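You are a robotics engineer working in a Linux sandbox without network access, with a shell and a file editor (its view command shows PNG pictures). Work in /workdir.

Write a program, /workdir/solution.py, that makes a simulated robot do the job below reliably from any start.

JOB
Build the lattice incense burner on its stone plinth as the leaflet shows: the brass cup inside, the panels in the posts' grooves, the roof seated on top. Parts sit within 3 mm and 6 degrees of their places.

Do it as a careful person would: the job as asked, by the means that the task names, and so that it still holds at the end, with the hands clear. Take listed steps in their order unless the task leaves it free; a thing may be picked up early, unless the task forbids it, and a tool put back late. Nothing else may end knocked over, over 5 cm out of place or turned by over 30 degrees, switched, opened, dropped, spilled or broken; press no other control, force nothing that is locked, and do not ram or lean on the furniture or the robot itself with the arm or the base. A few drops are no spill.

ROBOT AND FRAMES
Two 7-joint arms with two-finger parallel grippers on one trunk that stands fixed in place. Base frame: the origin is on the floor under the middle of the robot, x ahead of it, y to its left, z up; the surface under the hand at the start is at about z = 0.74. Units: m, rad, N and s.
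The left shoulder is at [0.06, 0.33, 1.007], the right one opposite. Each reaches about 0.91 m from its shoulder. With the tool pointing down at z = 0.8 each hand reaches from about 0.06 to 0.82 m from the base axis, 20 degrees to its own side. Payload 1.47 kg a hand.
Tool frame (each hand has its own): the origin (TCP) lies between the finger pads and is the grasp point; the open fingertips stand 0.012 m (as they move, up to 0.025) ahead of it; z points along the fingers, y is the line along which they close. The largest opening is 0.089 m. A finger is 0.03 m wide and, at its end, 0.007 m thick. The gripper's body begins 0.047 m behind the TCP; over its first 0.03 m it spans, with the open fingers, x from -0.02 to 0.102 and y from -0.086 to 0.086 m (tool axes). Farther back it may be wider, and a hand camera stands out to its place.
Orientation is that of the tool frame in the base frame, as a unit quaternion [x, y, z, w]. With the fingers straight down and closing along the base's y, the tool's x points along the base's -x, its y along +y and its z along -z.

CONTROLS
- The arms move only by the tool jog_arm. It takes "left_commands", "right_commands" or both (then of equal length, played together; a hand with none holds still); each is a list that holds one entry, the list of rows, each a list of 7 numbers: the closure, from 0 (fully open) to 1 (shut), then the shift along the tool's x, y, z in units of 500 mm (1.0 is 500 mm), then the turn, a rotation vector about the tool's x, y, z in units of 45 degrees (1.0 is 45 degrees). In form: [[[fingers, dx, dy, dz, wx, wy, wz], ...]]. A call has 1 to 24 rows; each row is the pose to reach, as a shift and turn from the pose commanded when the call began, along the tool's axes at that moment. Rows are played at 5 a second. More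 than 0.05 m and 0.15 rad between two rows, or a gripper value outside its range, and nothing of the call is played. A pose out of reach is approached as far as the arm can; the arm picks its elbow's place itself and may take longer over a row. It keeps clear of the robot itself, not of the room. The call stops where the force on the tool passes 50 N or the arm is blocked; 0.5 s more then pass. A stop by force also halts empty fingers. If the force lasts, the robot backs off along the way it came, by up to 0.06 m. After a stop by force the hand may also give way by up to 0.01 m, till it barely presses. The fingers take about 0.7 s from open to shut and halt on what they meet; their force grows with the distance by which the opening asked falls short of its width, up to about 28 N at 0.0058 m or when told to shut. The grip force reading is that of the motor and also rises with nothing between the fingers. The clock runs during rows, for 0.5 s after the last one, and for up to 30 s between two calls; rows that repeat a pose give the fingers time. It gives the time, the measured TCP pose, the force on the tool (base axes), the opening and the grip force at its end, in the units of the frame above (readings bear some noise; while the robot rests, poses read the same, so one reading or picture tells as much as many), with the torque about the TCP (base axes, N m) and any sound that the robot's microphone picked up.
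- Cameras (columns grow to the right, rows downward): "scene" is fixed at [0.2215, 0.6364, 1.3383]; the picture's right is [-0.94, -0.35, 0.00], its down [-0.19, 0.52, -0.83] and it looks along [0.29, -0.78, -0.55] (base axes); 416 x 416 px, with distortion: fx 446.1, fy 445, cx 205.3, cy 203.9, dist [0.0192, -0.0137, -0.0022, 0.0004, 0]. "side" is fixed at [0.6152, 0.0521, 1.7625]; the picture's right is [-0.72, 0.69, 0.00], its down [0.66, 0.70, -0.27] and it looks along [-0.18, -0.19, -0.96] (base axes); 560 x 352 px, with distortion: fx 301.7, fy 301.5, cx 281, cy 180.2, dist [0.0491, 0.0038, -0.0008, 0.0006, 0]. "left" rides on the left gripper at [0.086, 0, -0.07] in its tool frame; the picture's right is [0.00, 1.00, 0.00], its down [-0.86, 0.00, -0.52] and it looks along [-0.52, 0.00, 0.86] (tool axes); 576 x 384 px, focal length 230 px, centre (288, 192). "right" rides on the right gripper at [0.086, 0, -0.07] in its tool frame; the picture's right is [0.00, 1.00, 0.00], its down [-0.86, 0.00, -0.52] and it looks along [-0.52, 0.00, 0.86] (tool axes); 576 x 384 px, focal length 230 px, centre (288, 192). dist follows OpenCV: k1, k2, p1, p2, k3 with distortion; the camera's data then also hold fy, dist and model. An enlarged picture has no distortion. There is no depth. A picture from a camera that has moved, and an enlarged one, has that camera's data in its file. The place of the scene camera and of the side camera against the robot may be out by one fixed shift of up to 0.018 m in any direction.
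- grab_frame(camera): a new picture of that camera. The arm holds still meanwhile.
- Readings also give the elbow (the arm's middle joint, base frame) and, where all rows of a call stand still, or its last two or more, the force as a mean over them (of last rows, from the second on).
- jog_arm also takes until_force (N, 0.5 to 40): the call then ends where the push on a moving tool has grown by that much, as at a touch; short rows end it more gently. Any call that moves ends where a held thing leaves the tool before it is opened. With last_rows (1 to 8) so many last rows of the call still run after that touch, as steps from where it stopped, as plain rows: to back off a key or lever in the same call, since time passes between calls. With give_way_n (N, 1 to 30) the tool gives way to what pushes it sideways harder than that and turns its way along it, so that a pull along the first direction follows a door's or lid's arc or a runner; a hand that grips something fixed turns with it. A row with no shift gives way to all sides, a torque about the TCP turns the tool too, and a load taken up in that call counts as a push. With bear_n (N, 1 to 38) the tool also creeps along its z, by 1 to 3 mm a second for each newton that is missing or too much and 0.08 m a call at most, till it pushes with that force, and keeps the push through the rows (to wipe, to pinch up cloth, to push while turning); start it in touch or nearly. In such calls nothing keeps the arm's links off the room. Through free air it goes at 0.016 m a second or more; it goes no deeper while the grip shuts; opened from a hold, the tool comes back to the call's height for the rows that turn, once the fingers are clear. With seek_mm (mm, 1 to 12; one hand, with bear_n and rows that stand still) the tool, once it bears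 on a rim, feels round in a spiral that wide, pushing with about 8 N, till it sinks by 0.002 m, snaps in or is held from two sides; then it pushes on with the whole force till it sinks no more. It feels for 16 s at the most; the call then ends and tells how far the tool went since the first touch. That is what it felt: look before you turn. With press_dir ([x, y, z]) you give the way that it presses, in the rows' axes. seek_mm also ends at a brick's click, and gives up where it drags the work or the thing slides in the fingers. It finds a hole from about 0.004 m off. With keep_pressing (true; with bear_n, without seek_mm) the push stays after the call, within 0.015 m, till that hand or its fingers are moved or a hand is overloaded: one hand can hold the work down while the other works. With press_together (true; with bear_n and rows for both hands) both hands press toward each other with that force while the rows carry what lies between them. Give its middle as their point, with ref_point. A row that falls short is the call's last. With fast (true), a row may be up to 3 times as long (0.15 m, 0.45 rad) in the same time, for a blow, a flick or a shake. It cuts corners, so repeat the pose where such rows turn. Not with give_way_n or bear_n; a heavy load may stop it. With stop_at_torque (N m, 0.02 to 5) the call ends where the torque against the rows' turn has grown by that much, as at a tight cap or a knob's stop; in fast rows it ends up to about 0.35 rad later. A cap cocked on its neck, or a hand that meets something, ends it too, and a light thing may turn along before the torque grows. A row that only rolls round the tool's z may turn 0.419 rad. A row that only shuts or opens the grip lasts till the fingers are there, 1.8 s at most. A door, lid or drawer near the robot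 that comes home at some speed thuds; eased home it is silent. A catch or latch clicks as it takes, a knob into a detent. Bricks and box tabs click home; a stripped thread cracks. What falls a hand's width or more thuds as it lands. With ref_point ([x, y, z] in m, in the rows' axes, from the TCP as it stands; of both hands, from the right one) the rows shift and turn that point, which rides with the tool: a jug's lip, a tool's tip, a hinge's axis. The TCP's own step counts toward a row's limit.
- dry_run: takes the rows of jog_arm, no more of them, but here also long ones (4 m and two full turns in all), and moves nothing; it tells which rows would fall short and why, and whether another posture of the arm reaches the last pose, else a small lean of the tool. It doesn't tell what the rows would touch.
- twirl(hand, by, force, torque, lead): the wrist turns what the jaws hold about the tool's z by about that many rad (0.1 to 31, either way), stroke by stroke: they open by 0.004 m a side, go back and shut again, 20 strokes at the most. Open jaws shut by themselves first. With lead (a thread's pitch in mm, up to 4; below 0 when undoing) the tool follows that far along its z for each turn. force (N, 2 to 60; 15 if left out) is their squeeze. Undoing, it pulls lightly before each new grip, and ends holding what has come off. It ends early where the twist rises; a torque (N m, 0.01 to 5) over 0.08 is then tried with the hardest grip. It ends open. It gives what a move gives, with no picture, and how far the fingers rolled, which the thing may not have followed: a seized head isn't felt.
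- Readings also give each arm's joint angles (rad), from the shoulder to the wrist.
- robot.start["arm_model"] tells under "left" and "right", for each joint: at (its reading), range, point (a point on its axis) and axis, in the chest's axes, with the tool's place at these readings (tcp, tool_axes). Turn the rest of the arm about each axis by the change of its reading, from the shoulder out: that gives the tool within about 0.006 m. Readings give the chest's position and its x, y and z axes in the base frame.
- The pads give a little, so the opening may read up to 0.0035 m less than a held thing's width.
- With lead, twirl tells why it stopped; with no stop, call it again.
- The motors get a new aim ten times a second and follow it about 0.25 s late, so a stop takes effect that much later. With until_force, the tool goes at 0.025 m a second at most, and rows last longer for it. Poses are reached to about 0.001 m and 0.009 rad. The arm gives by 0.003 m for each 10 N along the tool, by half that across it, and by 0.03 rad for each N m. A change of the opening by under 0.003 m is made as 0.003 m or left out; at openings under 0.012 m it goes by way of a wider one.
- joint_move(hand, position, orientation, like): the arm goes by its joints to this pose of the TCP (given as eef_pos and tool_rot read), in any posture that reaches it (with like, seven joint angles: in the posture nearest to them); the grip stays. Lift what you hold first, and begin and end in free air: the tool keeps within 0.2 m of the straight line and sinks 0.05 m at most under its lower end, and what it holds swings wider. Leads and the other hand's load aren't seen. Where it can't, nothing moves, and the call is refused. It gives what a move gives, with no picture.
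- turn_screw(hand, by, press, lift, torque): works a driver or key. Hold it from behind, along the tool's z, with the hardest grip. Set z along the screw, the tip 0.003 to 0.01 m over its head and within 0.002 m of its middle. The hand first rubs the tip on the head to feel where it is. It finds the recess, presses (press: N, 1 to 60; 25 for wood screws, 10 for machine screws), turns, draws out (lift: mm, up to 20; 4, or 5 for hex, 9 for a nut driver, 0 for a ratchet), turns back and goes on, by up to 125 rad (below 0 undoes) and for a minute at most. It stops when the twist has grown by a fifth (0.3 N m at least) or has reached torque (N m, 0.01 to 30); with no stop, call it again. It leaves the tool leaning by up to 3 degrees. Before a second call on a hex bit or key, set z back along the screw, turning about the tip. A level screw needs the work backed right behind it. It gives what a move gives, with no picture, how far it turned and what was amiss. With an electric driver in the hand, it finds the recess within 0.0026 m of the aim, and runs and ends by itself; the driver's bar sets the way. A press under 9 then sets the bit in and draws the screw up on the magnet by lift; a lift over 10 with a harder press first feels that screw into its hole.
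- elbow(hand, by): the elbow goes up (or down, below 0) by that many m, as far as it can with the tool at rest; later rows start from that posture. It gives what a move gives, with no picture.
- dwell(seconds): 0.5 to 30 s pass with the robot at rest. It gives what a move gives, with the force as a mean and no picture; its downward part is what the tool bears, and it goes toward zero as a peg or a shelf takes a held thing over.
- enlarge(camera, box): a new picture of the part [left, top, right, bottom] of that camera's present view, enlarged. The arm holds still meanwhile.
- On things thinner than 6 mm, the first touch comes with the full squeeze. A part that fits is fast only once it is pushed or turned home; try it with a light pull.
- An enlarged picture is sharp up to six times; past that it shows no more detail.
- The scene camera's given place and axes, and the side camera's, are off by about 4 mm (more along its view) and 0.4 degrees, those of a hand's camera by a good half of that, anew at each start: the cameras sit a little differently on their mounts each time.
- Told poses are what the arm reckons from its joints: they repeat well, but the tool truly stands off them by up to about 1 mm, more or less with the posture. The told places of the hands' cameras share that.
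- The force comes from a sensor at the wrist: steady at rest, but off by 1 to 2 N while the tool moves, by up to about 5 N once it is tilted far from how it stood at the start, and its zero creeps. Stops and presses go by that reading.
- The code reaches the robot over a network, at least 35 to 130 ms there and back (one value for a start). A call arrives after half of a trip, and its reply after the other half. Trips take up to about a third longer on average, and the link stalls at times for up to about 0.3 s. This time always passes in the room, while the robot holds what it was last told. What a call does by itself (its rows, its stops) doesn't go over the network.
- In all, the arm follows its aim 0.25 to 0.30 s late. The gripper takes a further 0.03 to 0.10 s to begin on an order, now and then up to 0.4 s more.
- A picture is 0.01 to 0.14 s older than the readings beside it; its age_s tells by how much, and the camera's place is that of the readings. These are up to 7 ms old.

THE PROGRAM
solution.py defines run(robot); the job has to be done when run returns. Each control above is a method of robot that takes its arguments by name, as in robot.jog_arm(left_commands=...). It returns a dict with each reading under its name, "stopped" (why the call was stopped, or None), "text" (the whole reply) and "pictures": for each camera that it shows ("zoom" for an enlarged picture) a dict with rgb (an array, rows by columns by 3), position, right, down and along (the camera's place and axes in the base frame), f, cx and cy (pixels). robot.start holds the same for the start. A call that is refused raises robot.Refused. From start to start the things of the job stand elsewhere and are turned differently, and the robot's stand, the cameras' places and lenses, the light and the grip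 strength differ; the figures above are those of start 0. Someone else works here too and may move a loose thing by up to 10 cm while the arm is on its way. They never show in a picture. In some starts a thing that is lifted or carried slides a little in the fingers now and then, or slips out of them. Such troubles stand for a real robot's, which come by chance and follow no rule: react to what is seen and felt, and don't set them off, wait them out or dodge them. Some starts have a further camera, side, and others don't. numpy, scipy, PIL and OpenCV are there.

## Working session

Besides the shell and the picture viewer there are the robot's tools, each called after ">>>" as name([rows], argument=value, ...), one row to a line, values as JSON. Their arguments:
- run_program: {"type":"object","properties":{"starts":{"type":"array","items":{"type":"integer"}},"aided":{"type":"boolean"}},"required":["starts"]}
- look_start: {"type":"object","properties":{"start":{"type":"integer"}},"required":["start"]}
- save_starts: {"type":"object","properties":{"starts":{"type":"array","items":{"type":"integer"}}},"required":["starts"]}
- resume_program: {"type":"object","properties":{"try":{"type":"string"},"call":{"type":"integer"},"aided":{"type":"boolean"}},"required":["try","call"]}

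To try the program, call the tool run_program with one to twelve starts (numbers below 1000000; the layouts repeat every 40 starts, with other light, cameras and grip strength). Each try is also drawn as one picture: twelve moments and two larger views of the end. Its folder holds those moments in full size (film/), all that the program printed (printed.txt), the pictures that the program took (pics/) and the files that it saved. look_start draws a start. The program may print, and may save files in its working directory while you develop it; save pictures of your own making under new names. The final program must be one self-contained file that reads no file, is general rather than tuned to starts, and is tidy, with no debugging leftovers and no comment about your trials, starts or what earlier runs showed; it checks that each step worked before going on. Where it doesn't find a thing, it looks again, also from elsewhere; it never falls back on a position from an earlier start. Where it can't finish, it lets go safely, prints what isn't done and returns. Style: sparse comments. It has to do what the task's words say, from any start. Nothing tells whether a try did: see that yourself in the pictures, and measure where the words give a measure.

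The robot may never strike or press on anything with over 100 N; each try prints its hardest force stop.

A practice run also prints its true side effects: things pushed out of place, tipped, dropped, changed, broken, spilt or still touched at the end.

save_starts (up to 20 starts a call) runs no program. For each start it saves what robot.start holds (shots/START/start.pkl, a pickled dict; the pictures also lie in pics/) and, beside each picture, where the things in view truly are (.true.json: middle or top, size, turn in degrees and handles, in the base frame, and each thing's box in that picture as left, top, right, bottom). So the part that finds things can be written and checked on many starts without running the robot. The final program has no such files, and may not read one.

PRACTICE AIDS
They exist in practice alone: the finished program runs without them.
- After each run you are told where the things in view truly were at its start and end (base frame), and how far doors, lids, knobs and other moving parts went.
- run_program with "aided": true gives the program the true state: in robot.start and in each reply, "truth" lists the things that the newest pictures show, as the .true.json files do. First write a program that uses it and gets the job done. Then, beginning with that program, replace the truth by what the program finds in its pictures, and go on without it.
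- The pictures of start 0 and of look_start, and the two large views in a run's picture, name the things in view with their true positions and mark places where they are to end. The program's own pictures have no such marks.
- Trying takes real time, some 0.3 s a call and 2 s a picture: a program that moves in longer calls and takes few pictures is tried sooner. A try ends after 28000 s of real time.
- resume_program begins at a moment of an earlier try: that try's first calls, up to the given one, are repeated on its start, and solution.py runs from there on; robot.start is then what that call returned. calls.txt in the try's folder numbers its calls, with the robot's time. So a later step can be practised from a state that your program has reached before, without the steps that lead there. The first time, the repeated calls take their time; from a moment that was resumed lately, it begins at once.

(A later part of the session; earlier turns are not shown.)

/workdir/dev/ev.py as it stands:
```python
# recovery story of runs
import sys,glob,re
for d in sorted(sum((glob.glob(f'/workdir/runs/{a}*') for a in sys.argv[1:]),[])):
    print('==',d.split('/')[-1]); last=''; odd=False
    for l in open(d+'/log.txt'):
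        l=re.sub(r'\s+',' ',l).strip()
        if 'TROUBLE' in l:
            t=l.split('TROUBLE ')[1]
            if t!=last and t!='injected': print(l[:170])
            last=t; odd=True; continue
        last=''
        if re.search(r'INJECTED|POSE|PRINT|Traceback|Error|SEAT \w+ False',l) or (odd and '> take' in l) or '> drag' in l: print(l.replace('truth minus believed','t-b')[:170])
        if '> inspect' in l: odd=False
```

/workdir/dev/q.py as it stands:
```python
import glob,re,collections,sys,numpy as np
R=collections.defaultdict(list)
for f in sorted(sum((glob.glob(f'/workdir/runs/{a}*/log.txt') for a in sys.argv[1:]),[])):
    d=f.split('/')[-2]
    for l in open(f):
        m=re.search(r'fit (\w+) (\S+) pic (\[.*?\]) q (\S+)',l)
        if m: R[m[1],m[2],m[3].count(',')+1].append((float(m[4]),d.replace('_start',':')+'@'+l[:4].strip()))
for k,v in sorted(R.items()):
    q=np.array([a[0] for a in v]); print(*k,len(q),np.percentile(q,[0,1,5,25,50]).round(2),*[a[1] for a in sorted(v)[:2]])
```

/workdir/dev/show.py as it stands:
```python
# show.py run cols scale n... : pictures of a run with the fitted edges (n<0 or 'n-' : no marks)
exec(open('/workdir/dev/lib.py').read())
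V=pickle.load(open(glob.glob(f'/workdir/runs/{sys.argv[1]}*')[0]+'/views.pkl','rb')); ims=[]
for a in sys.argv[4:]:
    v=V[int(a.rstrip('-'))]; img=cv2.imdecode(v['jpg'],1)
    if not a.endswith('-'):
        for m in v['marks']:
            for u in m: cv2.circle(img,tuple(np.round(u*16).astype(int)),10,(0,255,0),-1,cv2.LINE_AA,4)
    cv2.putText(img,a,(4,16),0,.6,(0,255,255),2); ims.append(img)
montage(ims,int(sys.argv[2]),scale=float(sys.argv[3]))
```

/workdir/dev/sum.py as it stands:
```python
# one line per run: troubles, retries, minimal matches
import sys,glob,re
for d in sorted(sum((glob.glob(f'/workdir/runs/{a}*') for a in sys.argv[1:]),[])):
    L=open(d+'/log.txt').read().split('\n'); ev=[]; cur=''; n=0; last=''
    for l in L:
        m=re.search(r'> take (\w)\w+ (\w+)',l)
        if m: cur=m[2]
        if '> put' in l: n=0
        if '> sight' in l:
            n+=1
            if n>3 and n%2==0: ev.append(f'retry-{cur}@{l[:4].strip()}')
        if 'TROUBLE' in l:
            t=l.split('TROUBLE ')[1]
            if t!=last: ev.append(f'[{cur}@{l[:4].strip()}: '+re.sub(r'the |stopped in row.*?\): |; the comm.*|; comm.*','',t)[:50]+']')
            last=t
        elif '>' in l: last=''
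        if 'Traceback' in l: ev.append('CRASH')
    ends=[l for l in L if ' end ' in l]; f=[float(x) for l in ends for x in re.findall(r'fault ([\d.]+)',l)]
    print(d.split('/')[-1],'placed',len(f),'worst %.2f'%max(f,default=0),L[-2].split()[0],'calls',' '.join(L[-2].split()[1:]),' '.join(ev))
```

>>> run_program(starts=[19,20,28,29,31,32,34,35], aided=true)

```text
start 19: the program ran to its end; ended at 470 s after 410 calls; force stops 0; side effects: none; picture: runs/024_start19/film.png
truly, at the start (base frame, m): brass ash cup middle [0.549, -0.086, 0.752], turned -70.0 degrees; grooved post middle [0.754, 0.431, 0.797], turned -86.0 degrees; grooved post middle [0.758, 0.366, 0.797], turned 4.0 degrees; grooved post middle [0.762, 0.301, 0.797], turned -86.0 degrees; grooved post middle [0.766, 0.237, 0.797], turned -176.0 degrees; lattice panel middle [0.669, -0.082, 0.787], turned 1.0 degrees; lattice panel middle [0.67, -0.126, 0.787], turned 1.0 degrees; lattice panel middle [0.671, -0.17, 0.787], turned 1.0 degrees; lattice panel middle [0.672, -0.214, 0.787], turned 1.0 degrees; stepped roof middle [0.565, 0.219, 0.769], turned -179.0 degrees; black thumb nut middle [0.56, 0.66, 0.752], turned -90.0 degrees; brass collar middle [0.56, 0.75, 0.744], turned -90.0 degrees; panel holder middle [0.67, -0.148, 0.753], turned -89.0 degrees; swivel cover middle [0.65, 0.68, 0.746], turned -87.0 degrees; stone plinth middle [0.69, 0.06, 0.754], turned -90.0 degrees
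truly, at the end (base frame, m): brass ash cup middle [0.69, 0.06, 0.774], turned -71.0 degrees; grooved post middle [0.648, 0.102, 0.801], turned -90.0 degrees; grooved post middle [0.732, 0.018, 0.801], turned 90.0 degrees; grooved post middle [0.648, 0.018, 0.801], turned 0.0 degrees; grooved post middle [0.732, 0.102, 0.801], turned 180.0 degrees; lattice panel middle [0.69, 0.102, 0.809], turned 0.0 degrees; lattice panel middle [0.732, 0.06, 0.809], turned -90.0 degrees; lattice panel middle [0.648, 0.06, 0.809], turned 90.0 degrees; lattice panel middle [0.69, 0.018, 0.809], turned 0.0 degrees; stepped roof middle [0.69, 0.06, 0.875], turned -180.0 degrees; black thumb nut middle [0.56, 0.66, 0.752], turned -90.0 degrees; brass collar middle [0.56, 0.75, 0.744], turned -90.0 degrees; swivel cover middle [0.65, 0.68, 0.746], turned -87.0 degrees; carousel disc middle [0.677, -0.74, 0.765], turned -70.0 degrees; dark tier middle [0.75, 0.68, 0.751], turned -93.0 degrees

start 20: the program ran to its end; ended at 576 s after 462 calls; force stops 0; side effects: none; picture: runs/024_start20/film.png
truly, at the start (base frame, m): brass ash cup middle [0.612, -0.302, 0.752], turned -59.0 degrees; grooved post middle [0.726, 0.377, 0.797], turned -89.0 degrees; grooved post middle [0.727, 0.312, 0.797], turned 1.0 degrees; grooved post middle [0.727, 0.247, 0.797], turned -89.0 degrees; grooved post middle [0.728, 0.182, 0.797], turned -179.0 degrees; lattice panel middle [0.641, -0.084, 0.787], turned -3.0 degrees; lattice panel middle [0.639, -0.127, 0.787], turned -3.0 degrees; lattice panel middle [0.637, -0.171, 0.787], turned -3.0 degrees; lattice panel middle [0.635, -0.215, 0.787], turned -3.0 degrees; stepped roof middle [0.597, 0.341, 0.769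], turned -107.0 degrees; black thumb nut middle [0.56, 0.66, 0.752], turned -90.0 degrees; brass collar middle [0.56, 0.75, 0.744], turned -90.0 degrees; swivel cover middle [0.65, 0.68, 0.746], turned -87.0 degrees; dark tier middle [0.75, 0.68, 0.751], turned -93.0 degrees; panel holder middle [0.638, -0.149, 0.753], turned -93.0 degrees; bottom tier middle [0.7, 0.88, 0.793], turned -90.0 degrees
truly, at the end (base frame, m): brass ash cup middle [0.691, 0.06, 0.774], turned -48.0 degrees; grooved post middle [0.648, 0.102, 0.801], turned -90.0 degrees; grooved post middle [0.732, 0.018, 0.801], turned 90.0 degrees; grooved post middle [0.648, 0.018, 0.801], turned 0.0 degrees; grooved post middle [0.732, 0.102, 0.801], turned -180.0 degrees; lattice panel middle [0.69, 0.102, 0.809], turned 0.0 degrees; lattice panel middle [0.732, 0.06, 0.809], turned -90.0 degrees; lattice panel middle [0.648, 0.06, 0.809], turned 90.0 degrees; lattice panel middle [0.69, 0.018, 0.809], turned 0.0 degrees; stepped roof middle [0.69, 0.06, 0.875], turned 180.0 degrees; black thumb nut middle [0.56, 0.66, 0.752], turned -90.0 degrees; brass collar middle [0.56, 0.75, 0.744], turned -90.0 degrees; swivel cover middle [0.65, 0.68, 0.746], turned -87.0 degrees; carousel disc middle [0.677, -0.74, 0.765], turned -70.0 degrees; dark tier middle [0.75, 0.68, 0.751], turned -93.0 degrees

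start 28: the program ran to its end; ended at 485 s after 410 calls; force stops 0; side effects: none; picture: runs/024_start28/film.png
truly, at the start (base frame, m): brass ash cup middle [0.518, 0.192, 0.752], turned 89.0 degrees; grooved post middle [0.7, 0.395, 0.797], turned -91.0 degrees; grooved post middle [0.699, 0.33, 0.797], turned -1.0 degrees; grooved post middle [0.699, 0.265, 0.797], turned -91.0 degrees; grooved post middle [0.698, 0.2, 0.797], turned 179.0 degrees; lattice panel middle [0.615, -0.061, 0.787], turned 4.0 degrees; lattice panel middle [0.619, -0.105, 0.787], turned 4.0 degrees; lattice panel middle [0.622, -0.149, 0.787], turned 4.0 degrees; lattice panel middle [0.625, -0.193, 0.787], turned 4.0 degrees; stepped roof middle [0.533, 0.358, 0.769], turned 123.0 degrees; stone plinth middle [0.64, 0.06, 0.754], turned -90.0 degrees; post holder middle [0.699, 0.298, 0.75], turned -91.0 degrees; carousel disc middle [0.627, -0.74, 0.765], turned -70.0 degrees
truly, at the end (base frame, m): brass ash cup middle [0.641, 0.06, 0.774], turned 90.0 degrees; grooved post middle [0.598, 0.102, 0.801], turned -90.0 degrees; grooved post middle [0.598, 0.018, 0.801], turned 0.0 degrees; grooved post middle [0.682, 0.102, 0.801], turned 180.0 degrees; grooved post middle [0.682, 0.018, 0.801], turned 91.0 degrees; lattice panel middle [0.64, 0.101, 0.809], turned 0.0 degrees; lattice panel middle [0.682, 0.06, 0.809], turned -90.0 degrees; lattice panel middle [0.64, 0.018, 0.809], turned 0.0 degrees; lattice panel middle [0.598, 0.06, 0.809], turned 90.0 degrees; stepped roof middle [0.64, 0.06, 0.875], turned 90.0 degrees; swivel cover middle [0.6, 0.68, 0.746], turned -87.0 degrees; carousel disc middle [0.627, -0.74, 0.765], turned -70.0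 degrees; dark tier middle [0.7, 0.68, 0.751], turned -93.0 degrees; bottom tier middle [0.65, 0.88, 0.793], turned -90.0 degrees

start 29: the program ran to its end; ended at 522 s after 413 calls; force stops 0; side effects: none; picture: runs/024_start29/film.png
truly, at the start (base frame, m): brass ash cup middle [0.501, 0.157, 0.752], turned -107.0 degrees; grooved post middle [0.776, 0.407, 0.797], turned -102.0 degrees; grooved post middle [0.762, 0.343, 0.797], turned -12.0 degrees; grooved post middle [0.748, 0.28, 0.797], turned -102.0 degrees; grooved post middle [0.734, 0.216, 0.797], turned 168.0 degrees; lattice panel middle [0.625, -0.134, 0.787], turned 32.0 degrees; lattice panel middle [0.648, -0.171, 0.787], turned 32.0 degrees; lattice panel middle [0.672, -0.208, 0.787], turned 32.0 degrees; lattice panel middle [0.695, -0.246, 0.787], turned 32.0 degrees; stepped roof middle [0.587, 0.351, 0.769], turned 117.0 degrees; panel holder middle [0.66, -0.19, 0.753], turned -58.0 degrees; black thumb nut middle [0.56, 0.66, 0.752], turned -90.0 degrees; stone plinth middle [0.69, 0.06, 0.754], turned -90.0 degrees; brass collar middle [0.56, 0.75, 0.744], turned -90.0 degrees
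truly, at the end (base frame, m): brass ash cup middle [0.691, 0.061, 0.774], turned -107.0 degrees; grooved post middle [0.648, 0.102, 0.801], turned -90.0 degrees; grooved post middle [0.648, 0.018, 0.801], turned 0.0 degrees; grooved post middle [0.732, 0.102, 0.801], turned -180.0 degrees; grooved post middle [0.732, 0.019, 0.801], turned 90.0 degrees; lattice panel middle [0.732, 0.06, 0.809], turned -90.0 degrees; lattice panel middle [0.69, 0.102, 0.809], turned 0.0 degrees; lattice panel middle [0.69, 0.018, 0.809], turned 1.0 degrees; lattice panel middle [0.648, 0.059, 0.809], turned 90.0 degrees; stepped roof middle [0.69, 0.06, 0.874], turned 90.0 degrees; black thumb nut middle [0.56, 0.66, 0.752], turned -90.0 degrees; brass collar middle [0.56, 0.75, 0.744], turned -90.0 degrees; swivel cover middle [0.65, 0.68, 0.746], turned -87.0 degrees; carousel disc middle [0.677, -0.74, 0.765], turned -70.0 degrees; dark tier middle [0.75, 0.68, 0.751], turned -93.0 degrees

start 31: the program ran to its end; ended at 512 s after 413 calls; force stops 0; side effects: none; picture: runs/024_start31/film.png
truly, at the start (base frame, m): brass ash cup middle [0.447, -0.028, 0.752], turned -132.0 degrees; grooved post middle [0.684, 0.41, 0.797], turned -80.0 degrees; grooved post middle [0.695, 0.346, 0.797], turned 10.0 degrees; grooved post middle [0.706, 0.282, 0.797], turned -80.0 degrees; grooved post middle [0.717, 0.218, 0.797], turned -170.0 degrees; lattice panel middle [0.716, -0.088, 0.787], turned -39.0 degrees; lattice panel middle [0.688, -0.122, 0.787], turned -39.0 degrees; lattice panel middle [0.661, -0.156, 0.787], turned -39.0 degrees; lattice panel middle [0.633, -0.191, 0.787], turned -39.0 degrees; stepped roof middle [0.532, 0.374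, 0.769], turned 32.0 degrees; post holder middle [0.701, 0.314, 0.75], turned -80.0 degrees; panel holder middle [0.675, -0.139, 0.753], turned -129.0 degrees; stone plinth middle [0.64, 0.06, 0.754], turned -90.0 degrees; leaflet middle [0.889, 0.098, 0.873], turned -91.0 degrees; black thumb nut middle [0.51, 0.66, 0.752], turned -90.0 degrees; swivel cover middle [0.6, 0.68, 0.746], turned -87.0 degrees
truly, at the end (base frame, m): brass ash cup middle [0.64, 0.06, 0.774], turned -131.0 degrees; grooved post middle [0.682, 0.102, 0.801], turned 180.0 degrees; grooved post middle [0.598, 0.018, 0.801], turned 0.0 degrees; grooved post middle [0.598, 0.102, 0.801], turned -90.0 degrees; grooved post middle [0.682, 0.018, 0.801], turned 90.0 degrees; lattice panel middle [0.682, 0.06, 0.809], turned -90.0 degrees; lattice panel middle [0.641, 0.019, 0.809], turned 0.0 degrees; lattice panel middle [0.599, 0.061, 0.809], turned 90.0 degrees; lattice panel middle [0.641, 0.103, 0.809], turned 0.0 degrees; stepped roof middle [0.641, 0.062, 0.875], turned 0.0 degrees; black thumb nut middle [0.51, 0.66, 0.752], turned -90.0 degrees; swivel cover middle [0.6, 0.68, 0.746], turned -87.0 degrees; brass collar middle [0.51, 0.75, 0.744], turned -90.0 degrees; carousel disc middle [0.627, -0.74, 0.765], turned -70.0 degrees; dark tier middle [0.7, 0.68, 0.751], turned -93.0 degrees; bottom tier middle [0.65, 0.88, 0.793], turned -90.0 degrees

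start 32: the program ran to its end; ended at 1055 s after 699 calls; force stops 0; side effects: none; picture: runs/024_start32/film.png
truly, at the start (base frame, m): brass ash cup middle [0.484, -0.106, 0.752], turned 135.0 degrees; grooved post middle [0.725, 0.424, 0.797], turned -90.0 degrees; grooved post middle [0.725, 0.359, 0.797], turned 0.0 degrees; grooved post middle [0.726, 0.294, 0.797], turned -90.0 degrees; grooved post middle [0.726, 0.229, 0.797], turned -180.0 degrees; lattice panel middle [0.583, -0.165, 0.787], turned 33.0 degrees; lattice panel middle [0.607, -0.202, 0.787], turned 33.0 degrees; lattice panel middle [0.63, -0.24, 0.787], turned 33.0 degrees; lattice panel middle [0.654, -0.277, 0.787], turned 33.0 degrees; stepped roof middle [0.579, 0.238, 0.769], turned -122.0 degrees; carousel disc middle [0.627, -0.74, 0.765], turned -70.0 degrees; black thumb nut middle [0.51, 0.66, 0.752], turned -90.0 degrees; brass collar middle [0.51, 0.75, 0.744], turned -90.0 degrees; swivel cover middle [0.6, 0.68, 0.746], turned -87.0 degrees
truly, at the end (base frame, m): brass ash cup middle [0.64, 0.061, 0.774], turned 134.0 degrees; grooved post middle [0.598, 0.103, 0.801], turned -90.0 degrees; grooved post middle [0.598, 0.019, 0.801], turned 1.0 degrees; grooved post middle [0.682, 0.102, 0.801], turned 179.0 degrees; grooved post middle [0.682, 0.018, 0.801], turned 90.0 degrees; lattice panel middle [0.682, 0.061, 0.809], turned 90.0 degrees; lattice panel middle [0.598, 0.061, 0.809], turned 90.0 degrees; lattice panel middle [0.641, 0.019, 0.809], turned 0.0 degrees; lattice panel middle [0.64, 0.102, 0.809], turned -1.0 degrees; stepped roof middle [0.64, 0.061, 0.875], turned -180.0 degrees; black thumb nut middle [0.51, 0.66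, 0.752], turned -90.0 degrees; swivel cover middle [0.6, 0.68, 0.746], turned -87.0 degrees; brass collar middle [0.51, 0.75, 0.744], turned -90.0 degrees; carousel disc middle [0.627, -0.74, 0.765], turned -70.0 degrees; dark tier middle [0.7, 0.68, 0.751], turned -93.0 degrees; bottom tier middle [0.65, 0.88, 0.793], turned -90.0 degrees

start 34: the program ran to its end; ended at 514 s after 424 calls; force stops 0; side effects: none; picture: runs/024_start34/film.png
truly, at the start (base frame, m): brass ash cup middle [0.512, 0.142, 0.752], turned 12.0 degrees; grooved post middle [0.758, 0.377, 0.797], turned -88.0 degrees; grooved post middle [0.76, 0.312, 0.797], turned 2.0 degrees; grooved post middle [0.763, 0.247, 0.797], turned -88.0 degrees; grooved post middle [0.765, 0.182, 0.797], turned -178.0 degrees; lattice panel middle [0.6, -0.106, 0.787], turned 3.0 degrees; lattice panel middle [0.602, -0.15, 0.787], turned 3.0 degrees; lattice panel middle [0.604, -0.194, 0.787], turned 3.0 degrees; lattice panel middle [0.606, -0.238, 0.787], turned 3.0 degrees; stepped roof middle [0.635, 0.38, 0.769], turned 173.0 degrees; black thumb nut middle [0.56, 0.66, 0.752], turned -90.0 degrees; panel holder middle [0.603, -0.172, 0.753], turned -87.0 degrees; brass collar middle [0.56, 0.75, 0.744], turned -90.0 degrees
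truly, at the end (base frame, m): brass ash cup middle [0.691, 0.06, 0.774], turned 12.0 degrees; grooved post middle [0.648, 0.102, 0.801], turned -90.0 degrees; grooved post middle [0.732, 0.018, 0.801], turned 90.0 degrees; grooved post middle [0.648, 0.018, 0.801], turned 0.0 degrees; grooved post middle [0.732, 0.102, 0.801], turned -180.0 degrees; lattice panel middle [0.69, 0.102, 0.809], turned 0.0 degrees; lattice panel middle [0.732, 0.059, 0.809], turned -90.0 degrees; lattice panel middle [0.648, 0.06, 0.809], turned 90.0 degrees; lattice panel middle [0.69, 0.018, 0.809], turned 0.0 degrees; stepped roof middle [0.689, 0.06, 0.874], turned 90.0 degrees; black thumb nut middle [0.56, 0.66, 0.752], turned -90.0 degrees; brass collar middle [0.56, 0.75, 0.744], turned -90.0 degrees; swivel cover middle [0.65, 0.68, 0.746], turned -87.0 degrees; carousel disc middle [0.677, -0.74, 0.765], turned -70.0 degrees; dark tier middle [0.75, 0.68, 0.751], turned -93.0 degrees

start 35: the program ran to its end; ended at 628 s after 478 calls; force stops 0; side effects: none; picture: runs/024_start35/film.png
truly, at the start (base frame, m): brass ash cup middle [0.496, -0.168, 0.752], turned -55.0 degrees; grooved post middle [0.714, 0.351, 0.797], turned -94.0 degrees; grooved post middle [0.71, 0.286, 0.797], turned -4.0 degrees; grooved post middle [0.705, 0.221, 0.797], turned -94.0 degrees; grooved post middle [0.7, 0.156, 0.797], turned 176.0 degrees; lattice panel middle [0.651, -0.096, 0.787], turned -4.0 degrees; lattice panel middle [0.648, -0.14, 0.787], turned -4.0 degrees; lattice panel middle [0.644, -0.184, 0.787], turned -4.0 degrees; lattice panel middle [0.641, -0.228, 0.787], turned -4.0 degrees; stepped roof middle [0.555, 0.345, 0.769], turned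 54.0 degrees; black thumb nut middle [0.51, 0.61, 0.752], turned -90.0 degrees; brass collar middle [0.51, 0.7, 0.744], turned -90.0 degrees; swivel cover middle [0.6, 0.63, 0.746], turned -87.0 degrees; bottom tier middle [0.65, 0.83, 0.793], turned -90.0 degrees; dark tier middle [0.7, 0.63, 0.751], turned -93.0 degrees; panel holder middle [0.646, -0.162, 0.753], turned -94.0 degrees
truly, at the end (base frame, m): brass ash cup middle [0.641, 0.011, 0.774], turned -55.0 degrees; grooved post middle [0.598, 0.052, 0.801], turned -90.0 degrees; grooved post middle [0.598, -0.032, 0.801], turned 1.0 degrees; grooved post middle [0.682, 0.052, 0.801], turned 180.0 degrees; grooved post middle [0.682, -0.031, 0.801], turned 90.0 degrees; lattice panel middle [0.641, -0.031, 0.809], turned 1.0 degrees; lattice panel middle [0.598, 0.01, 0.809], turned 90.0 degrees; lattice panel middle [0.64, 0.053, 0.809], turned 0.0 degrees; lattice panel middle [0.682, 0.011, 0.809], turned 90.0 degrees; stepped roof middle [0.641, 0.01, 0.875], turned 0.0 degrees; black thumb nut middle [0.51, 0.61, 0.752], turned -90.0 degrees; swivel cover middle [0.6, 0.63, 0.746], turned -87.0 degrees; dark tier middle [0.7, 0.63, 0.751], turned -93.0 degrees; carousel disc middle [0.627, -0.79, 0.765], turned -70.0 degrees; bottom tier middle [0.65, 0.83, 0.793], turned -90.0 degrees
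```

```bash
cd /workdir; python dev/sum.py 024; python dev/ev.py 024; grep -h CALIB runs/024*/log.txt; python dev/q.py 024; grep -h "best_of" runs/024*/log.txt | awk '{print $3,$5}' | head -60 | tr '\n' ' '
```

```text
024_start19 placed 10 worst 0.48 410 calls cpu 35 
024_start20 placed 10 worst 0.43 462 calls cpu 50 [cup@47: cup is not where it was]
024_start28 placed 10 worst 0.53 410 calls cpu 36 
024_start29 placed 10 worst 0.42 413 calls cpu 35 
024_start31 placed 10 worst 0.56 413 calls cpu 36 
024_start32 placed 10 worst 0.40 699 calls cpu 128 [panel@280: right arm held thing left tool] [panel@455: joint_move was refused: it found no way there; not]
024_start34 placed 10 worst 0.53 424 calls cpu 36 retry-post@212
024_start35 placed 10 worst 0.48 478 calls cpu 57 [roof@385: roof is not where it was]
== 024_start19
== 024_start20
47 ! TROUBLE the cup is not where it was
82 POSE cup [28, 29, 30, 31, 32] (558.6 -287.3 762.2|-35.6 178.1) q 0.85 filled 0.94 t-b [-0.91 1.07 1.28] yaw -61 tilt 0 4s
87 > take right cup (558.9 -287.1 740.0|42.5 0.0) tilt 0.17 slope -0.00 twist 0.13 stretch 0.384 cost 0.0 -> (689.7 59.8 761.6|59.9 0.0) tilt 0.17
== 024_start28
== 024_start29
== 024_start31
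== 024_start32
280 ! TROUBLE the right arm stopped in row 11 (right hand): the held thing left the tool; the commanded pose is now the measured one
316 POSE panel [124, 125, 126, 127, 128] (650.5 8.8 775.9|-11.9 112.4) q 0.80 filled 0.72 t-b [ 0.65 -0.51 -0.04] yaw -12 tilt 68 5s
325 > drag rub right [ 56.57 -56.57 0. ] tilt 0.10
343 POSE panel [130, 131, 132, 133, 134] (651.6 9.1 775.7|-12.3 111.9) q 0.83 filled 0.69 t-b [ 0.76 -0.77 -0.23] yaw -12 tilt 68 5s
352 > drag rub right [ 56.57 -56.57 0. ] tilt 0.10
370 POSE panel [135, 136, 137, 138, 139] (651.9 9.0 775.6|-12.3 111.8) q 0.83 filled 0.69 t-b [ 0.56 -0.63 -0.18] yaw -12 tilt 68 5s
379 > drag rub right [ 56.57 -56.57 0. ] tilt 0.10
397 POSE panel [140, 141, 142, 143, 144] (652.3 8.9 775.8|-12.5 112.0) q 0.81 filled 0.71 t-b [ 0.21 -0.58 -0.24] yaw -12 tilt 68 5s
406 > drag rub right [ 56.57 -56.57 0. ] tilt 0.10
424 POSE panel [145, 146, 147, 148, 149] (652.7 8.6 775.3|-12.5 111.7) q 0.83 filled 0.71 t-b [-0.09 -0.31 0.06] yaw -12 tilt 68 5s
433 > drag rub right [ 56.57 -56.57 0. ] tilt 0.10
451 POSE panel [150, 151, 152, 153, 154] (653.2 8.4 775.2|-12.8 111.7) q 0.82 filled 0.70 t-b [ 0.66 -0.13 0.17] yaw -12 tilt 68 5s
455 ! TROUBLE joint_move was refused: it found no way there; nothing moved
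489 POSE panel [161, 162, 163, 164, 165] (633.8 -66.1 745.1|167.5 68.2) q 0.84 filled 0.67 t-b [ 0.46 -0.18 -0.46] yaw -12 tilt 68 5s
516 POSE panel [167, 168, 169, 170, 171] (672.1 -137.8 742.4|-11.9 89.8) q 0.86 filled 0.79 t-b [ 0.31 0.16 -0.57] yaw -12 tilt 90 5s
517 > take right panel (689.2 -56.6 742.5|-11.9 90.0) tilt 0.00 slope 0.00 twist 1.03 stretch 0.578 cost 2.2 -> (531.6 -49.3 742.5|-60.0 90.0) tilt 0.00
544 POSE panel [174, 175, 176, 177] (531.8 -48.6 742.3|119.6 90.0) q 0.84 filled 0.87 t-b [ 0.26 -0.88 -0.32] yaw -60 tilt 90 4s
546 > take left panel (531.8 -48.6 742.5|119.6 90.0) tilt 0.87 slope -0.00 twist 1.32 stretch 0.494 cost 2.2 -> (640.0 102.1 767.3|-180.0 0.0) tilt -0.70
== 024_start34
== 024_start35
385 ! TROUBLE the roof is not where it was
421 POSE roof [172, 173, 174, 175, 176] (577.0 393.1 738.0|146.3 7.6) q 0.40 filled 0.86 t-b [11.17 17.09 1.79] yaw 56 tilt 0 6s
430 POSE roof [177, 178] (585.4 407.0 738.2|146.4 0.7) q 0.73 filled 0.77 t-b [ 0.92 -0.06 1.28] yaw 56 tilt 0 3s
436 > take left roof (585.1 407.1 740.0|146.4 0.0) tilt 0.10 slope 0.00 twist 0.05 stretch 0.431 cost 0.0 -> (640.6 10.3 846.0|90.1 0.0) tilt 0.10
   6  CALIB left True [-0.25  2.11  5.73 -0.59 -1.1   0.09]
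  16  CALIB right True [ 1.   -0.6   3.71  2.57 -0.97  2.34]
  25  CALIB right True [ 0.06 -0.07 -0.   -0.67 -0.35  0.19]
  30  CALIB left True [ 0.2  -0.05  0.04 -0.52 -1.5   0.55]
   6  CALIB left True [-0.86 -1.   -6.36 -5.36  3.48  2.09]
  16  CALIB right True [-0.26 -0.7   2.16  0.83  1.26  3.92]
  25  CALIB right True [ 0.    0.09 -0.09  1.06 -0.18  0.06]
  30  CALIB left True [ 0.12  0.04 -0.02  0.35 -1.21  0.04]
   6  CALIB left True [ 0.52 -0.97  4.79 -0.55 -0.62 -0.14]
  16  CALIB right True [-1.69 -1.21  5.07 -0.61 -0.11 -0.93]
  25  CALIB right True [-0.16 -0.07  0.01 -0.67  0.94 -0.41]
  30  CALIB left True [ 0.14 -0.06  0.05 -0.62 -1.13  0.32]
   6  CALIB left True [ 1.95 -2.47 -1.6  -1.42  7.85 -0.21]
  16  CALIB right True [-1.31  1.71 -0.81  3.66 -5.01 -1.26]
  25  CALIB right True [-0.08  0.03 -0.02  0.33  0.69 -0.07]
  30  CALIB left True [ 0.09  0.02 -0.02  0.27 -0.71  0.09]
   6  CALIB left True [-0.9  -0.47 -2.55  0.68  2.92 -4.83]
  16  CALIB right True [ 2.78  2.42 -2.88 -3.56 -4.38  0.04]
  25  CALIB right True [-0.07  0.07 -0.07  0.75  0.35 -0.13]
  30  CALIB left True [ 0.03 -0.03  0.02 -0.25 -0.3   0.02]
   6  CALIB left True [-0.83  0.71 -5.13 -4.15  3.87  2.77]
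  16  CALIB right True [-0.11 -0.03 -2.33 -0.45 -3.69 -0.72]
  25  CALIB right True [-0.12  0.08 -0.05  0.82  0.94 -0.12]
  30  CALIB left True [ 0.26  0.02 -0.03  0.21 -1.87  0.59]
   6  CALIB left True [ 2.26 -1.15 -2.78 -1.38  2.31  3.34]
  16  CALIB right True [ 1.19 -0.82 -1.84 -0.73 -8.52 -1.4 ]
  25  CALIB right True [-0.06  0.04 -0.06  0.47  0.51 -0.1 ]
  30  CALIB left True [ 0.04  0.01  0.    0.07 -0.26  0.1 ]
   6  CALIB left True [-1.88 -0.65  0.39  2.49  3.1  -1.61]
  16  CALIB right True [ 2.54 -0.23 -2.16  3.34 -3.14  2.34]
  25  CALIB right True [-0.03  0.13 -0.08  1.47  0.03 -0.22]
  30  CALIB left True [ 0.18  0.01 -0.03 -0.09 -1.43  0.13]
check_seat CUP 2 80 [0.82 0.82 0.82 0.85 0.86] 024:19@369 024:29@369
check_seat PANEL 2 112 [0.67 0.68 0.69 0.75 0.8 ] 024:28@294 024:28@294
check_seat POST 2 240 [0.53 0.54 0.57 0.68 0.74] 024:29@369 024:29@369
check_seat ROOF 2 16 [0.56 0.56 0.56 0.73 0.75] 024:32@693 024:32@693
fit_burner ? 1 322 [0.59 0.63 0.67 0.72 0.76] 024:29@350 024:20@443
fit_burner ? 2 242 [0.   0.   0.   0.78 0.83] 024:19@384 024:19@389
follow ? 6 12 [0.63 0.63 0.65 0.67 0.78] 024:20@67 024:32@474
inspect PLINTH 1 80 [0.   0.   0.   0.81 0.85] 024:19@403 024:20@455
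locate CUP 1 18 [0.06 0.19 0.72 0.86 0.9 ] 024:20@47 024:34@43
locate PANEL 1 68 [0.77 0.79 0.81 0.85 0.88] 024:35@345 024:34@277
locate POST 1 288 [0.23 0.32 0.38 0.53 0.65] 024:29@33 024:20@166
locate ROOF 1 18 [0.09 0.19 0.61 0.71 0.75] 024:35@385 024:20@425
measure_held CUP 2 48 [0.66 0.67 0.69 0.72 0.74] 024:31@62 024:31@70
measure_held PANEL 2 192 [0.15 0.19 0.36 0.68 0.73] 024:35@335 024:29@350
measure_held POST 2 196 [0.55 0.65 0.67 0.72 0.75] 024:34@164 024:31@170
measure_held ROOF 2 48 [0.26 0.43 0.63 0.67 0.69] 024:20@443 024:31@389
measure_plinth ? 1 20 [0.65 0.67 0.74 0.96 0.96] 024:35@432 024:32@319
PLINTH 0.84 CUP 0.86 ROOF 0.70 ? 0.69 ? 0.79 PLINTH 0.84 CUP 0.87 ROOF 0.69 ? 0.58 ? 0.76 ? 0.80 ? 0.64 ? 0.76 PLINTH 0.67 CUP 0.76 ROOF 0.65 ? 0.59 ? 0.65 PLINTH 0.88 CUP 0.87 ROOF 0.68 ? 0.60 ? 0.76 PLINTH 0.83 CUP 0.86 ROOF 0.70 ? 0.62 ? 0.77 PLINTH 0.84 CUP 0.85 ROOF 0.67 ? 0.58 ? 0.77 ? 0.68 ? 0.92 ? 0.80 ? 0.68 ? 0.92 ? 0.80 PLINTH 0.67 CUP 0.83 ROOF 0.67 ? 0.59 ? 0.72 PLINTH 0.86 CUP 0.87 ROOF 0.69 ? 0.59 ? 0.78 ? 0.67 ? 0.89 ? 0.85 
```

```bash
cd /workdir; awk '$1>=278 && $1<=345' runs/024_start32/log.txt | cut -c1-200 | grep -v "fit \|best_of"; echo ...; awk '$1>=450 && $1<=517' runs/024_start32/log.txt | cut -c1-200 | grep -v "fit \|best_of"; python dev/show.py 024_start32 3 0.8 124 125 126 127 128 167
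```

```text
 278  > put (639.7 18.6 767.8|-180.0 0.0) twist -0.54 stretch 0.601
 280   TEXT heard: thud
 280   move right {} to (639.6 18.4 954.1|-0.2 174.4) err [ 0.86 -1.03  0.4 ] 4 mrad open 0.0  stopped in row 11 (right hand): the held thing left the tool
 280   ! TROUBLE the right arm stopped in row 11 (right hand): the held thing left the tool; the commanded pose is now the measured one
 280  ! TROUBLE the right arm stopped in row 11 (right hand): the held thing left the tool; the commanded pose is now the measured one
 280 > let_go [-0.5 -0.2  0.2  2.2  0.6  1.1  1.5] [ 0.3  0.7  0.4  1.1 -0.3  1.3  0.7]
 281 > seek [-0.5 -0.2  0.2  2.2  0.6  1.1  1.5] [ 0.3  0.7  0.4  1.1 -0.3  1.3  0.7]
 281  > park [-0.5 -0.2  0.2  2.2  0.6  1.1  1.5] [ 0.3  0.7  0.4  1.1 -0.3  1.3  0.7]
 284   JOINT_MOVE left [-0.84 -0.08  0.15  1.89  0.22  1.11 -0.76]
 284  > park [-0.8 -0.1  0.2  1.9  0.2  1.1 -0.8] [ 0.3  0.7  0.4  1.1 -0.3  1.3  0.7]
 288   JOINT_MOVE right [-0.77 -0.09  0.09  1.89  0.22  1.11 -0.76]
 301  SPOT [645.65 -44.1  743.  ] truth minus believed [-3.65 15.1  17.  ] yaw -12 tilt 68
 301  > examine [-0.6 -0.1 -0.   1.9  0.2  1.1 -0.8] [-0.2  0.2  0.8  1.7 -0.4  1.   0.8]
 316   POSE panel [124, 125, 126, 127, 128] (650.5 8.8 775.9|-11.9 112.4) q 0.80 filled 0.72 truth minus believed [ 0.65 -0.51 -0.04] yaw -12 tilt 68 5s
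 316  > measure_plinth [-0.6 -0.1 -0.   1.9  0.2  1.1 -0.8] [-0.   1.   1.3  1.2 -1.   1.6 -1.2]
 319 > install [-0.2  0.2  0.6  2.  -0.2  0.6  0.1] [-2.1  0.8  1.9  1.8 -0.7  1.3 -0.1]
 319 > move_aside [-0.2  0.2  0.6  2.  -0.2  0.6  0.1] [-2.1  0.8  1.9  1.8 -0.7  1.3 -0.1]
 324 move right {'until_force': 8} to (641.3 -37.9 802.4|-90.0 174.3) err [ 0.05 -0.04  0.34] 4 mrad open 0.0  
 325 move right {'until_force': 4} to (641.3 -37.9 782.4|-90.0 174.3) err [ 0.35 -0.34  7.14] 5 mrad open 0.0  stopped in row 10 (right hand): TOUCH
 325 > drag rub right [ 56.57 -56.57   0.  ] tilt 0.10
 326 move right {'bear_n': 6, 'press_dir': [-0.09742872275575376, -0.0016189153267312031, 0.9952411884037693]} to (698.3 -94.8 789.5|-89.8 174.4) err [ -0.67   3.47 -24.3 ] 10 mrad open 0.0  
 327 move right {} to (697.6 -91.3 805.2|-89.9 174.8) err [ 1.1 -2.8 -4.1] 10 mrad open 0.0  
 327 > examine [-0.7 -0.1 -0.   1.9  0.2  1.1 -0.8] [ 0.   1.1  0.7  1.  -0.7  1.3  2.2]
 343  POSE panel [130, 131, 132, 133, 134] (651.6 9.1 775.7|-12.3 111.9) q 0.83 filled 0.69 truth minus believed [ 0.76 -0.77 -0.23] yaw -12 tilt 68 5s
 343 > install [-0.7 -0.1 -0.   1.9  0.2  1.1 -0.8] [ 0.1  1.   1.   0.9 -0.9  1.6 -1.3]
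 343 > move_aside [-0.7 -0.1 -0.   1.9  0.2  1.1 -0.8] [ 0.1  1.   1.   0.9 -0.9  1.6 -1.3]
 344 DRY right hand would fall short: row 4, 5, 6, 7, 8, 9, 10, 11, 12 (row 4: joint 7 at its end (1 is at the shoulder); short by 0.003 m and 0.82 rad; another posture of the arm reaches the last pos
 344 > park [-0.7 -0.1 -0.   1.9  0.2  1.1 -0.8] [ 0.1  1.   1.   0.9 -0.9  1.6 -1.3]
...
 451  POSE panel [150, 151, 152, 153, 154] (653.2 8.4 775.2|-12.8 111.7) q 0.82 filled 0.70 truth minus believed [ 0.66 -0.13  0.17] yaw -12 tilt 68 5s
 451 > install [-0.7 -0.1 -0.   1.9  0.2  1.1 -0.8] [ 0.1  0.9  1.   0.9 -0.8  1.6 -1.3]
 451 > move_aside [-0.7 -0.1 -0.   1.9  0.2  1.1 -0.8] [ 0.1  0.9  1.   0.9 -0.8  1.6 -1.3]
 452 DRY right hand would fall short: row 4, 5, 6, 7, 8, 9, 10, 11, 12 (row 4: joint 7 at its end (1 is at the shoulder); short by 0.003 m and 0.82 rad; another posture of the arm reaches the last pos
 452 > park [-0.7 -0.1 -0.   1.9  0.2  1.1 -0.8] [ 0.1  0.9  1.   0.9 -0.8  1.6 -1.3]
 455  ! TROUBLE joint_move was refused: it found no way there; nothing moved
 455 > let_go [-0.7 -0.1 -0.   1.9  0.2  1.1 -0.8] [-2.4  0.4  1.9  1.9 -0.3  1.1 -0.4]
 455 > seek [-0.7 -0.1 -0.   1.9  0.2  1.1 -0.8] [-2.4  0.4  1.9  1.9 -0.3  1.1 -0.4]
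 455  > park [-0.7 -0.1 -0.   1.9  0.2  1.1 -0.8] [-2.4  0.4  1.9  1.9 -0.3  1.1 -0.4]
 458   JOINT_MOVE left [-0.89 -0.09  0.2   1.89  0.23  1.11 -0.77]
 458  > park [-0.9 -0.1  0.2  1.9  0.2  1.1 -0.8] [-2.4  0.4  1.9  1.9 -0.3  1.1 -0.4]
 461   JOINT_MOVE right [-0.97 -0.09  0.28  1.89  0.24  1.11 -0.77]
 474  SPOT [645.65 -44.1  743.  ] truth minus believed [-1.65 15.1  17.  ] yaw -12 tilt 68
 474  > examine [-0.7 -0.1  0.   1.9  0.2  1.1 -0.8] [-0.3  0.2  0.9  1.7 -0.5  1.   0.8]
 489   POSE panel [161, 162, 163, 164, 165] (633.8 -66.1 745.1|167.5 68.2) q 0.84 filled 0.67 truth minus believed [ 0.46 -0.18 -0.46] yaw -12 tilt 68 5s
 489  > measure_plinth [-0.7 -0.1  0.   1.9  0.2  1.1 -0.8] [-2.2 -0.7  2.6  1.3  0.2  1.3 -1.8]
 492 > install [-0.3  0.2  0.8  2.  -0.2  0.6  0.2] [-2.5  0.2  2.   1.9 -0.1  1.1 -0.6]
 492 > move_aside [-0.3  0.2  0.8  2.  -0.2  0.6  0.2] [-2.5  0.2  2.   1.9 -0.1  1.1 -0.6]
 497 move right {'until_force': 8} to (643.5 -38.2 802.3|-90.0 174.3) err [-0.34 -0.2  -0.4 ] 5 mrad open 0.0  
 498 move right {'until_force': 4} to (643.5 -38.2 782.3|-90.0 174.3) err [-0.04  0.3  -1.1 ] 5 mrad open 0.0  
 499 > examine [-0.8 -0.1  0.1  1.9  0.2  1.1 -0.8] [-2.3 -0.9  2.6  1.2  0.3  1.1  1.9]
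 516  POSE panel [167, 168, 169, 170, 171] (672.1 -137.8 742.4|-11.9 89.8) q 0.86 filled 0.79 truth minus believed [ 0.31  0.16 -0.57] yaw -12 tilt 90 5s
 516 > install [-0.8 -0.1  0.1  1.9  0.2  1.1 -0.8] [-2.1 -0.7  2.6  1.2  0.2  1.3 -1.8]
 516 > move_aside [-0.8 -0.1  0.1  1.9  0.2  1.1 -0.8] [-2.1 -0.7  2.6  1.2  0.2  1.3 -1.8]
 517  > take right panel (689.2 -56.6 742.5|-11.9 90.0) tilt 0.00 slope 0.00 twist 1.03 stretch 0.578 cost 2.2 -> (531.6 -49.3 742.5|-60.0 90.0) tilt 0.00
```

View /tmp/m.png

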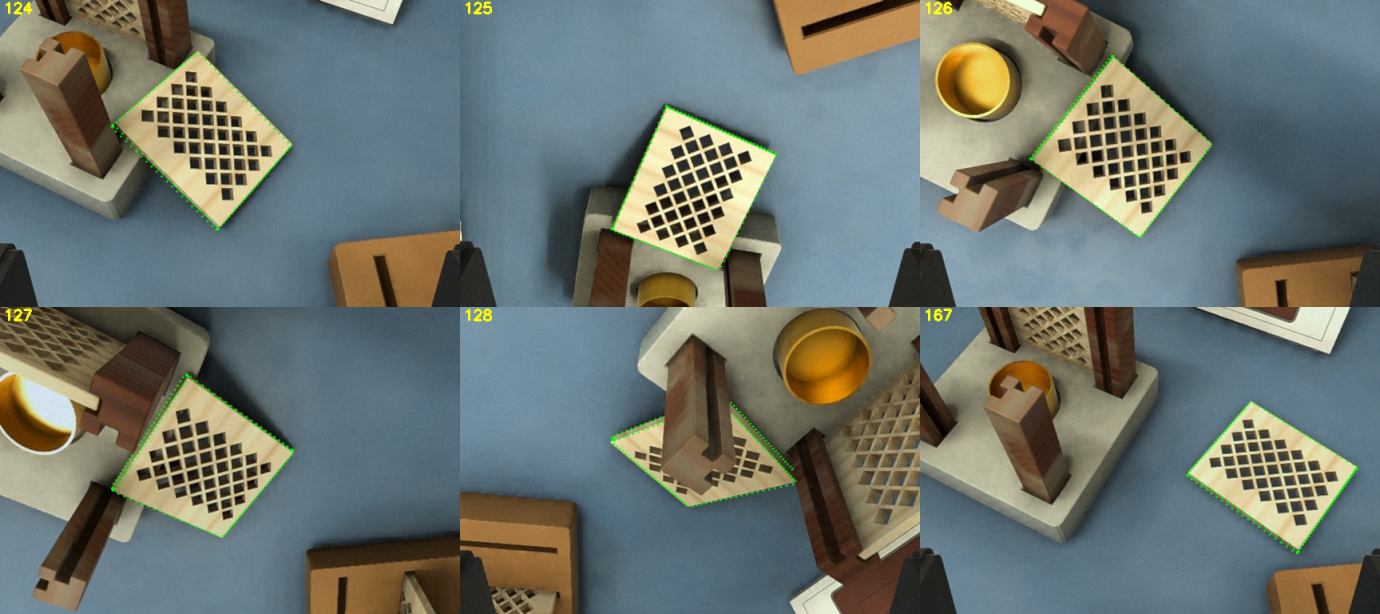

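```bash
cd /workdir; cat dev/k5.py dev/k6.py; python dev/k5.py 024_start32 0 | head -40
```

```text
exec(open('/workdir/dev/lib.py').read())
B,part,c=case(sys.argv[1],int(sys.argv[2])); part.T=B.settled(part,c['spots'][-1]['found'][0]); around=B.obstacles(); out=[]
print(part.T, B.area)
for f in part.kind.flips:
  for g in part.kind.spare:
    T=part.T@f@g.T; r=min(B.room(T@pose(-b*UP),g.gape,around) for b in (0,.03,.06)) if T[2,2]<-.3 else 0
    if r>0.0005: out.append((r*1e3,np.arctan2(T[2,0],-T[2,2]),T[2,1],*T[:3,3]*1e3,*[x for a in B.arms for x in (a.twist(T),a.stretch(T))]))
print(np.array(sorted(out)[::-1][:14]))
for rests in part.kind.rests: print(len(B.places(part,rests)), len(list(itertools.islice(B.plans(part,part.kind.spare,B.places(part,rests),.02),50))))
# share of random flat poses that the planner can pick up
exec(open('/workdir/dev/lib.py').read())
from multiprocessing import Pool
sys.path.insert(0,'dev'); from layouts import layout
def make(s,kind,rng):
    r=Fake(); r.start=pickle.load(open(f'shots/{s}/start.pkl','rb')); B=Builder(r)
    C,posts,panels,c,ro=layout(s); B.plinth=Thing('plinth',PLINTH,upright((*C,.74))); B.things=[B.plinth]
    for k,L in zip(KINDS,([c],posts,panels,[ro])):
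        new=[Thing(k.name,k.shape,upright((*t['centre'][:2],t['foot_top_z'][0]),np.radians(t['yaw'])),k) for t in L]; B.parts+=new
        if len(new)==4:
            P=np.array([t.T[:2,3] for t in new]); d=np.linalg.svd(P-P.mean(0))[2][0]
            B.things.append(Thing('h',POST_HOLDER if k is post else PANEL_HOLDER,upright((*P.mean(0),.74),np.arctan2(d[1],d[0]))))
    B.things+=B.parts; h=B.world().hull()[:,:2]; B.area=h.min(0),h.max(0)
    B.things.append(Thing('leaflet',LEAFLET,upright((C[0]+.14,C[1],.74))))
    n=rng.integers(len(kind.seats))
    for k in KINDS:
        ps=sorted([p for p in B.parts if p.kind is k],key=lambda p:norm(p.T[:2,3]-C))
        for i,(p,seat) in enumerate(zip(ps,k.seats)):
            if k is kind and i==n: return B,p,seat
            p.seat=seat; p.T=B.plinth.T@seat; p.base=B.plinth
def job(i):
    rng=np.random.default_rng(i); kind=KIND[sys.argv[1]]
    while True:
        s=int(rng.integers(40))
        if len(layout(s)[1])==4==len(layout(s)[2]): break
    B,p,seat=make(s,kind,rng); a,b=p.T[:2,3],B.plinth.T[:2,3]
    rests=kind.rests[0 if kind is panel else 1] if kind is not roof else [grounded(ROOF,pose(turn=(2.478,0,0)))]
    while True:
        xy=a+(b-a)*rng.random()+rng.normal(0,.06,2); p.T=upright((*xy,0),rng.uniform(0,7))@rests[rng.integers(len(rests))]
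        if kind is cup: p.T=B.settled(p,p.T)
        if p.placed().gap(B.world(p))>0.0005: break
    res=[]; T0=p.T
    for _ in range(6):
        if next(B.seatings(p,seat),None): res.append('direct'); break
        pl=None
        for j,r in enumerate(kind.rests):
            pl=next(B.asides(p,seat,r),None)
            if pl: res.append('rest%d'%j); break
        else:
            pl=next(B.drags(p),None); res.append('drag' if pl else 'none')
        if not pl: break
        p.T=pl[1].goal
        if kind is roof and res[-1]=='rest1': p.T=upright((*p.middle()[:2],TABLE),yaw_of(p.T))
    if res[-1]!='direct':
        im=np.full((400,600,3),255,np.uint8); px=lambda P:np.c_[300-(P[:,1]-B.plinth.T[1,3])*600,250-(P[:,0]-B.plinth.T[0,3])*600].astype(int)
        for sh,col in ((B.world(p),(0,0,0)),(p.shape.at(T0),(0,0,255)),(p.placed(),(255,0,0))):
            for u in px(sh.hull()): cv2.circle(im,tuple(u),1,col,-1)
        cv2.putText(im,'%d x%.2f '%(i,B.plinth.T[0,3])+' '.join(res),(5,390),0,.6,(0,0,0),2); cv2.imwrite('/tmp/f_%s_%d.png'%(kind.name,i),im)
    return ' '.join(res),p.placed().gap(B.world(p)),min(norm(p.middle()-x.shoulder) for x in B.arms)
    res='none'
    if next(B.seatings(p,seat),None): res='direct'
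    else:
        for j,r in enumerate(kind.rests):
            if next(B.plans(p,kind.spare,B.places(p,r),.02),None): res='rest%d'%j; break
    if res=='none' and hasattr(B,'drags') and next(B.drags(p),None): res='drag'
    return res,p.placed().gap(B.world(p)),min(norm(p.middle()-x.shoulder) for x in B.arms)
if __name__=='__main__':
  with Pool(2) as pool: R=pool.map(job,range(int(sys.argv[2])))
  import collections; print(sys.argv[1],collections.Counter(r[0] for r in R)); print([(round(r[1]*1e3),round(r[2]*1e3)) for r in R if 'none' in r[0]])
[[ 0.975 -0.006 -0.22   0.65 ]
 [-0.205 -0.39  -0.898  0.009]
 [-0.08   0.921 -0.381  0.777]
 [ 0.     0.     0.     1.   ]] (array([ 0.466, -0.32 ]), array([0.748, 0.452]))
[[  2.429   0.393  -0.08  637.506 -49.73  768.715   1.945   0.674   0.911   0.53 ]
 [  2.429   0.393  -0.08  637.506 -49.73  768.715   1.945   0.674   0.911   0.53 ]
 [  2.429   0.393  -0.08  637.506 -49.73  768.715   1.945   0.674   0.911   0.53 ]]
168 0
96 0
```

```bash
cd /workdir; python dev/show.py 024_start35 3 0.8 172 173 174 175 176 177; grep "SPOT" runs/024_start35/log.txt; grep "measure_held ROOF" runs/024_start20/log.txt;  grep "measure_held PANEL" runs/024_start35/log.txt | tail -12 | cut -c1-150
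```

```text
 405  SPOT [545.99 394.75 743.  ] truth minus believed [40.01 12.25 26.  ] yaw 56 tilt 0
 421  SPOT [623.99 412.75 743.  ] truth minus believed [-37.99  -5.75  26.  ] yaw 56 tilt 0
 438    fit measure_held ROOF pic [180, 183] q 0.70 (690.2 59.4 878.7|-0.2 0.8) d [-0.03 -0.32 -0.19  7.16 -3.22 -3.32]
 438    fit measure_held ROOF pic [180, 183] q 0.70 (690.2 59.4 878.7|-0.2 0.8) d [ 0.03 -0.09  0.02  1.51  0.65  0.17]
 443    fit measure_held ROOF pic [184, 187] q 0.26 (689.8 59.8 856.5|-0.9 0.8) d [  0.9   -0.16  -0.43   7.13  12.18 -11.5 ]
 443    fit measure_held ROOF pic [184, 187] q 0.66 (689.3 59.9 851.4|-1.9 0.2) d [  0.86   0.18   0.89  -7.94  13.01 -16.73]
 450    fit measure_held ROOF pic [188, 191] q 0.66 (689.8 59.9 843.6|-0.1 0.2) d [-0.16 -0.04 -0.36  0.07 -4.65 -1.45]
 450    fit measure_held ROOF pic [188, 191] q 0.66 (689.8 59.9 843.6|-0.1 0.2) d [ 0.02 -0.01 -0.03  0.49  0.17  0.16]
 322    fit measure_held PANEL pic [134, 137] q 0.67 (599.4 9.8 880.6|-89.6 0.3) d [-0.93  0.    0.16 -1.02  1.63  0.4 ]
 322    fit measure_held PANEL pic [134, 137] q 0.67 (599.4 9.8 880.6|-89.5 0.6) d [ 0.74 -0.02 -0.09 -0.26 32.26  0.87]
 327    fit measure_held PANEL pic [138, 141] q 0.72 (598.5 11.5 857.8|-89.6 0.4) d [-0.22 -0.01 -0.44 -2.99 -0.82 -1.58]
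 327    fit measure_held PANEL pic [138, 141] q 0.71 (598.6 11.4 857.7|-89.7 0.5) d [-0.05  0.   -0.05 -0.94  0.58 -0.66]
 335    fit measure_held PANEL pic [142, 145] q 0.74 (598.4 11.6 767.9|-89.6 0.6) d [ 0.    0.02 -0.38 -1.53 -9.09  0.95]
 335    fit measure_held PANEL pic [142, 145] q 0.15 (598.4 35.2 783.5|-89.5 16.9) d [ 1.18 -0.24  0.29  0.55 14.73  1.92]
 358    fit measure_held PANEL pic [150, 153] q 0.76 (640.9 53.0 881.4|179.6 0.3) d [-0.43 -0.08  0.44 -1.27 -1.59 -0.51]
 358    fit measure_held PANEL pic [150, 153] q 0.78 (640.5 53.1 881.5|179.5 0.4) d [-0.4   0.04  0.11  1.21 -0.33 -1.55]
 363    fit measure_held PANEL pic [154, 157] q 0.75 (641.5 53.2 857.9|-179.9 0.3) d [-0.1   0.03 -0.19  0.02  1.02 -0.99]
 363    fit measure_held PANEL pic [154, 157] q 0.74 (641.0 53.2 857.9|-179.9 0.3) d [-0.22  0.01 -0.07 -0.15  4.71 -0.2 ]
 371    fit measure_held PANEL pic [158, 161] q 0.79 (641.6 52.4 768.2|-179.8 0.2) d [-0.01 -0.07 -0.5  -5.54 -1.45  1.18]
 371    fit measure_held PANEL pic [158, 161] q 0.64 (641.1 52.5 768.5|-179.8 3.6) d [  0.93   0.     0.03   1.71 -27.43   1.23]
```

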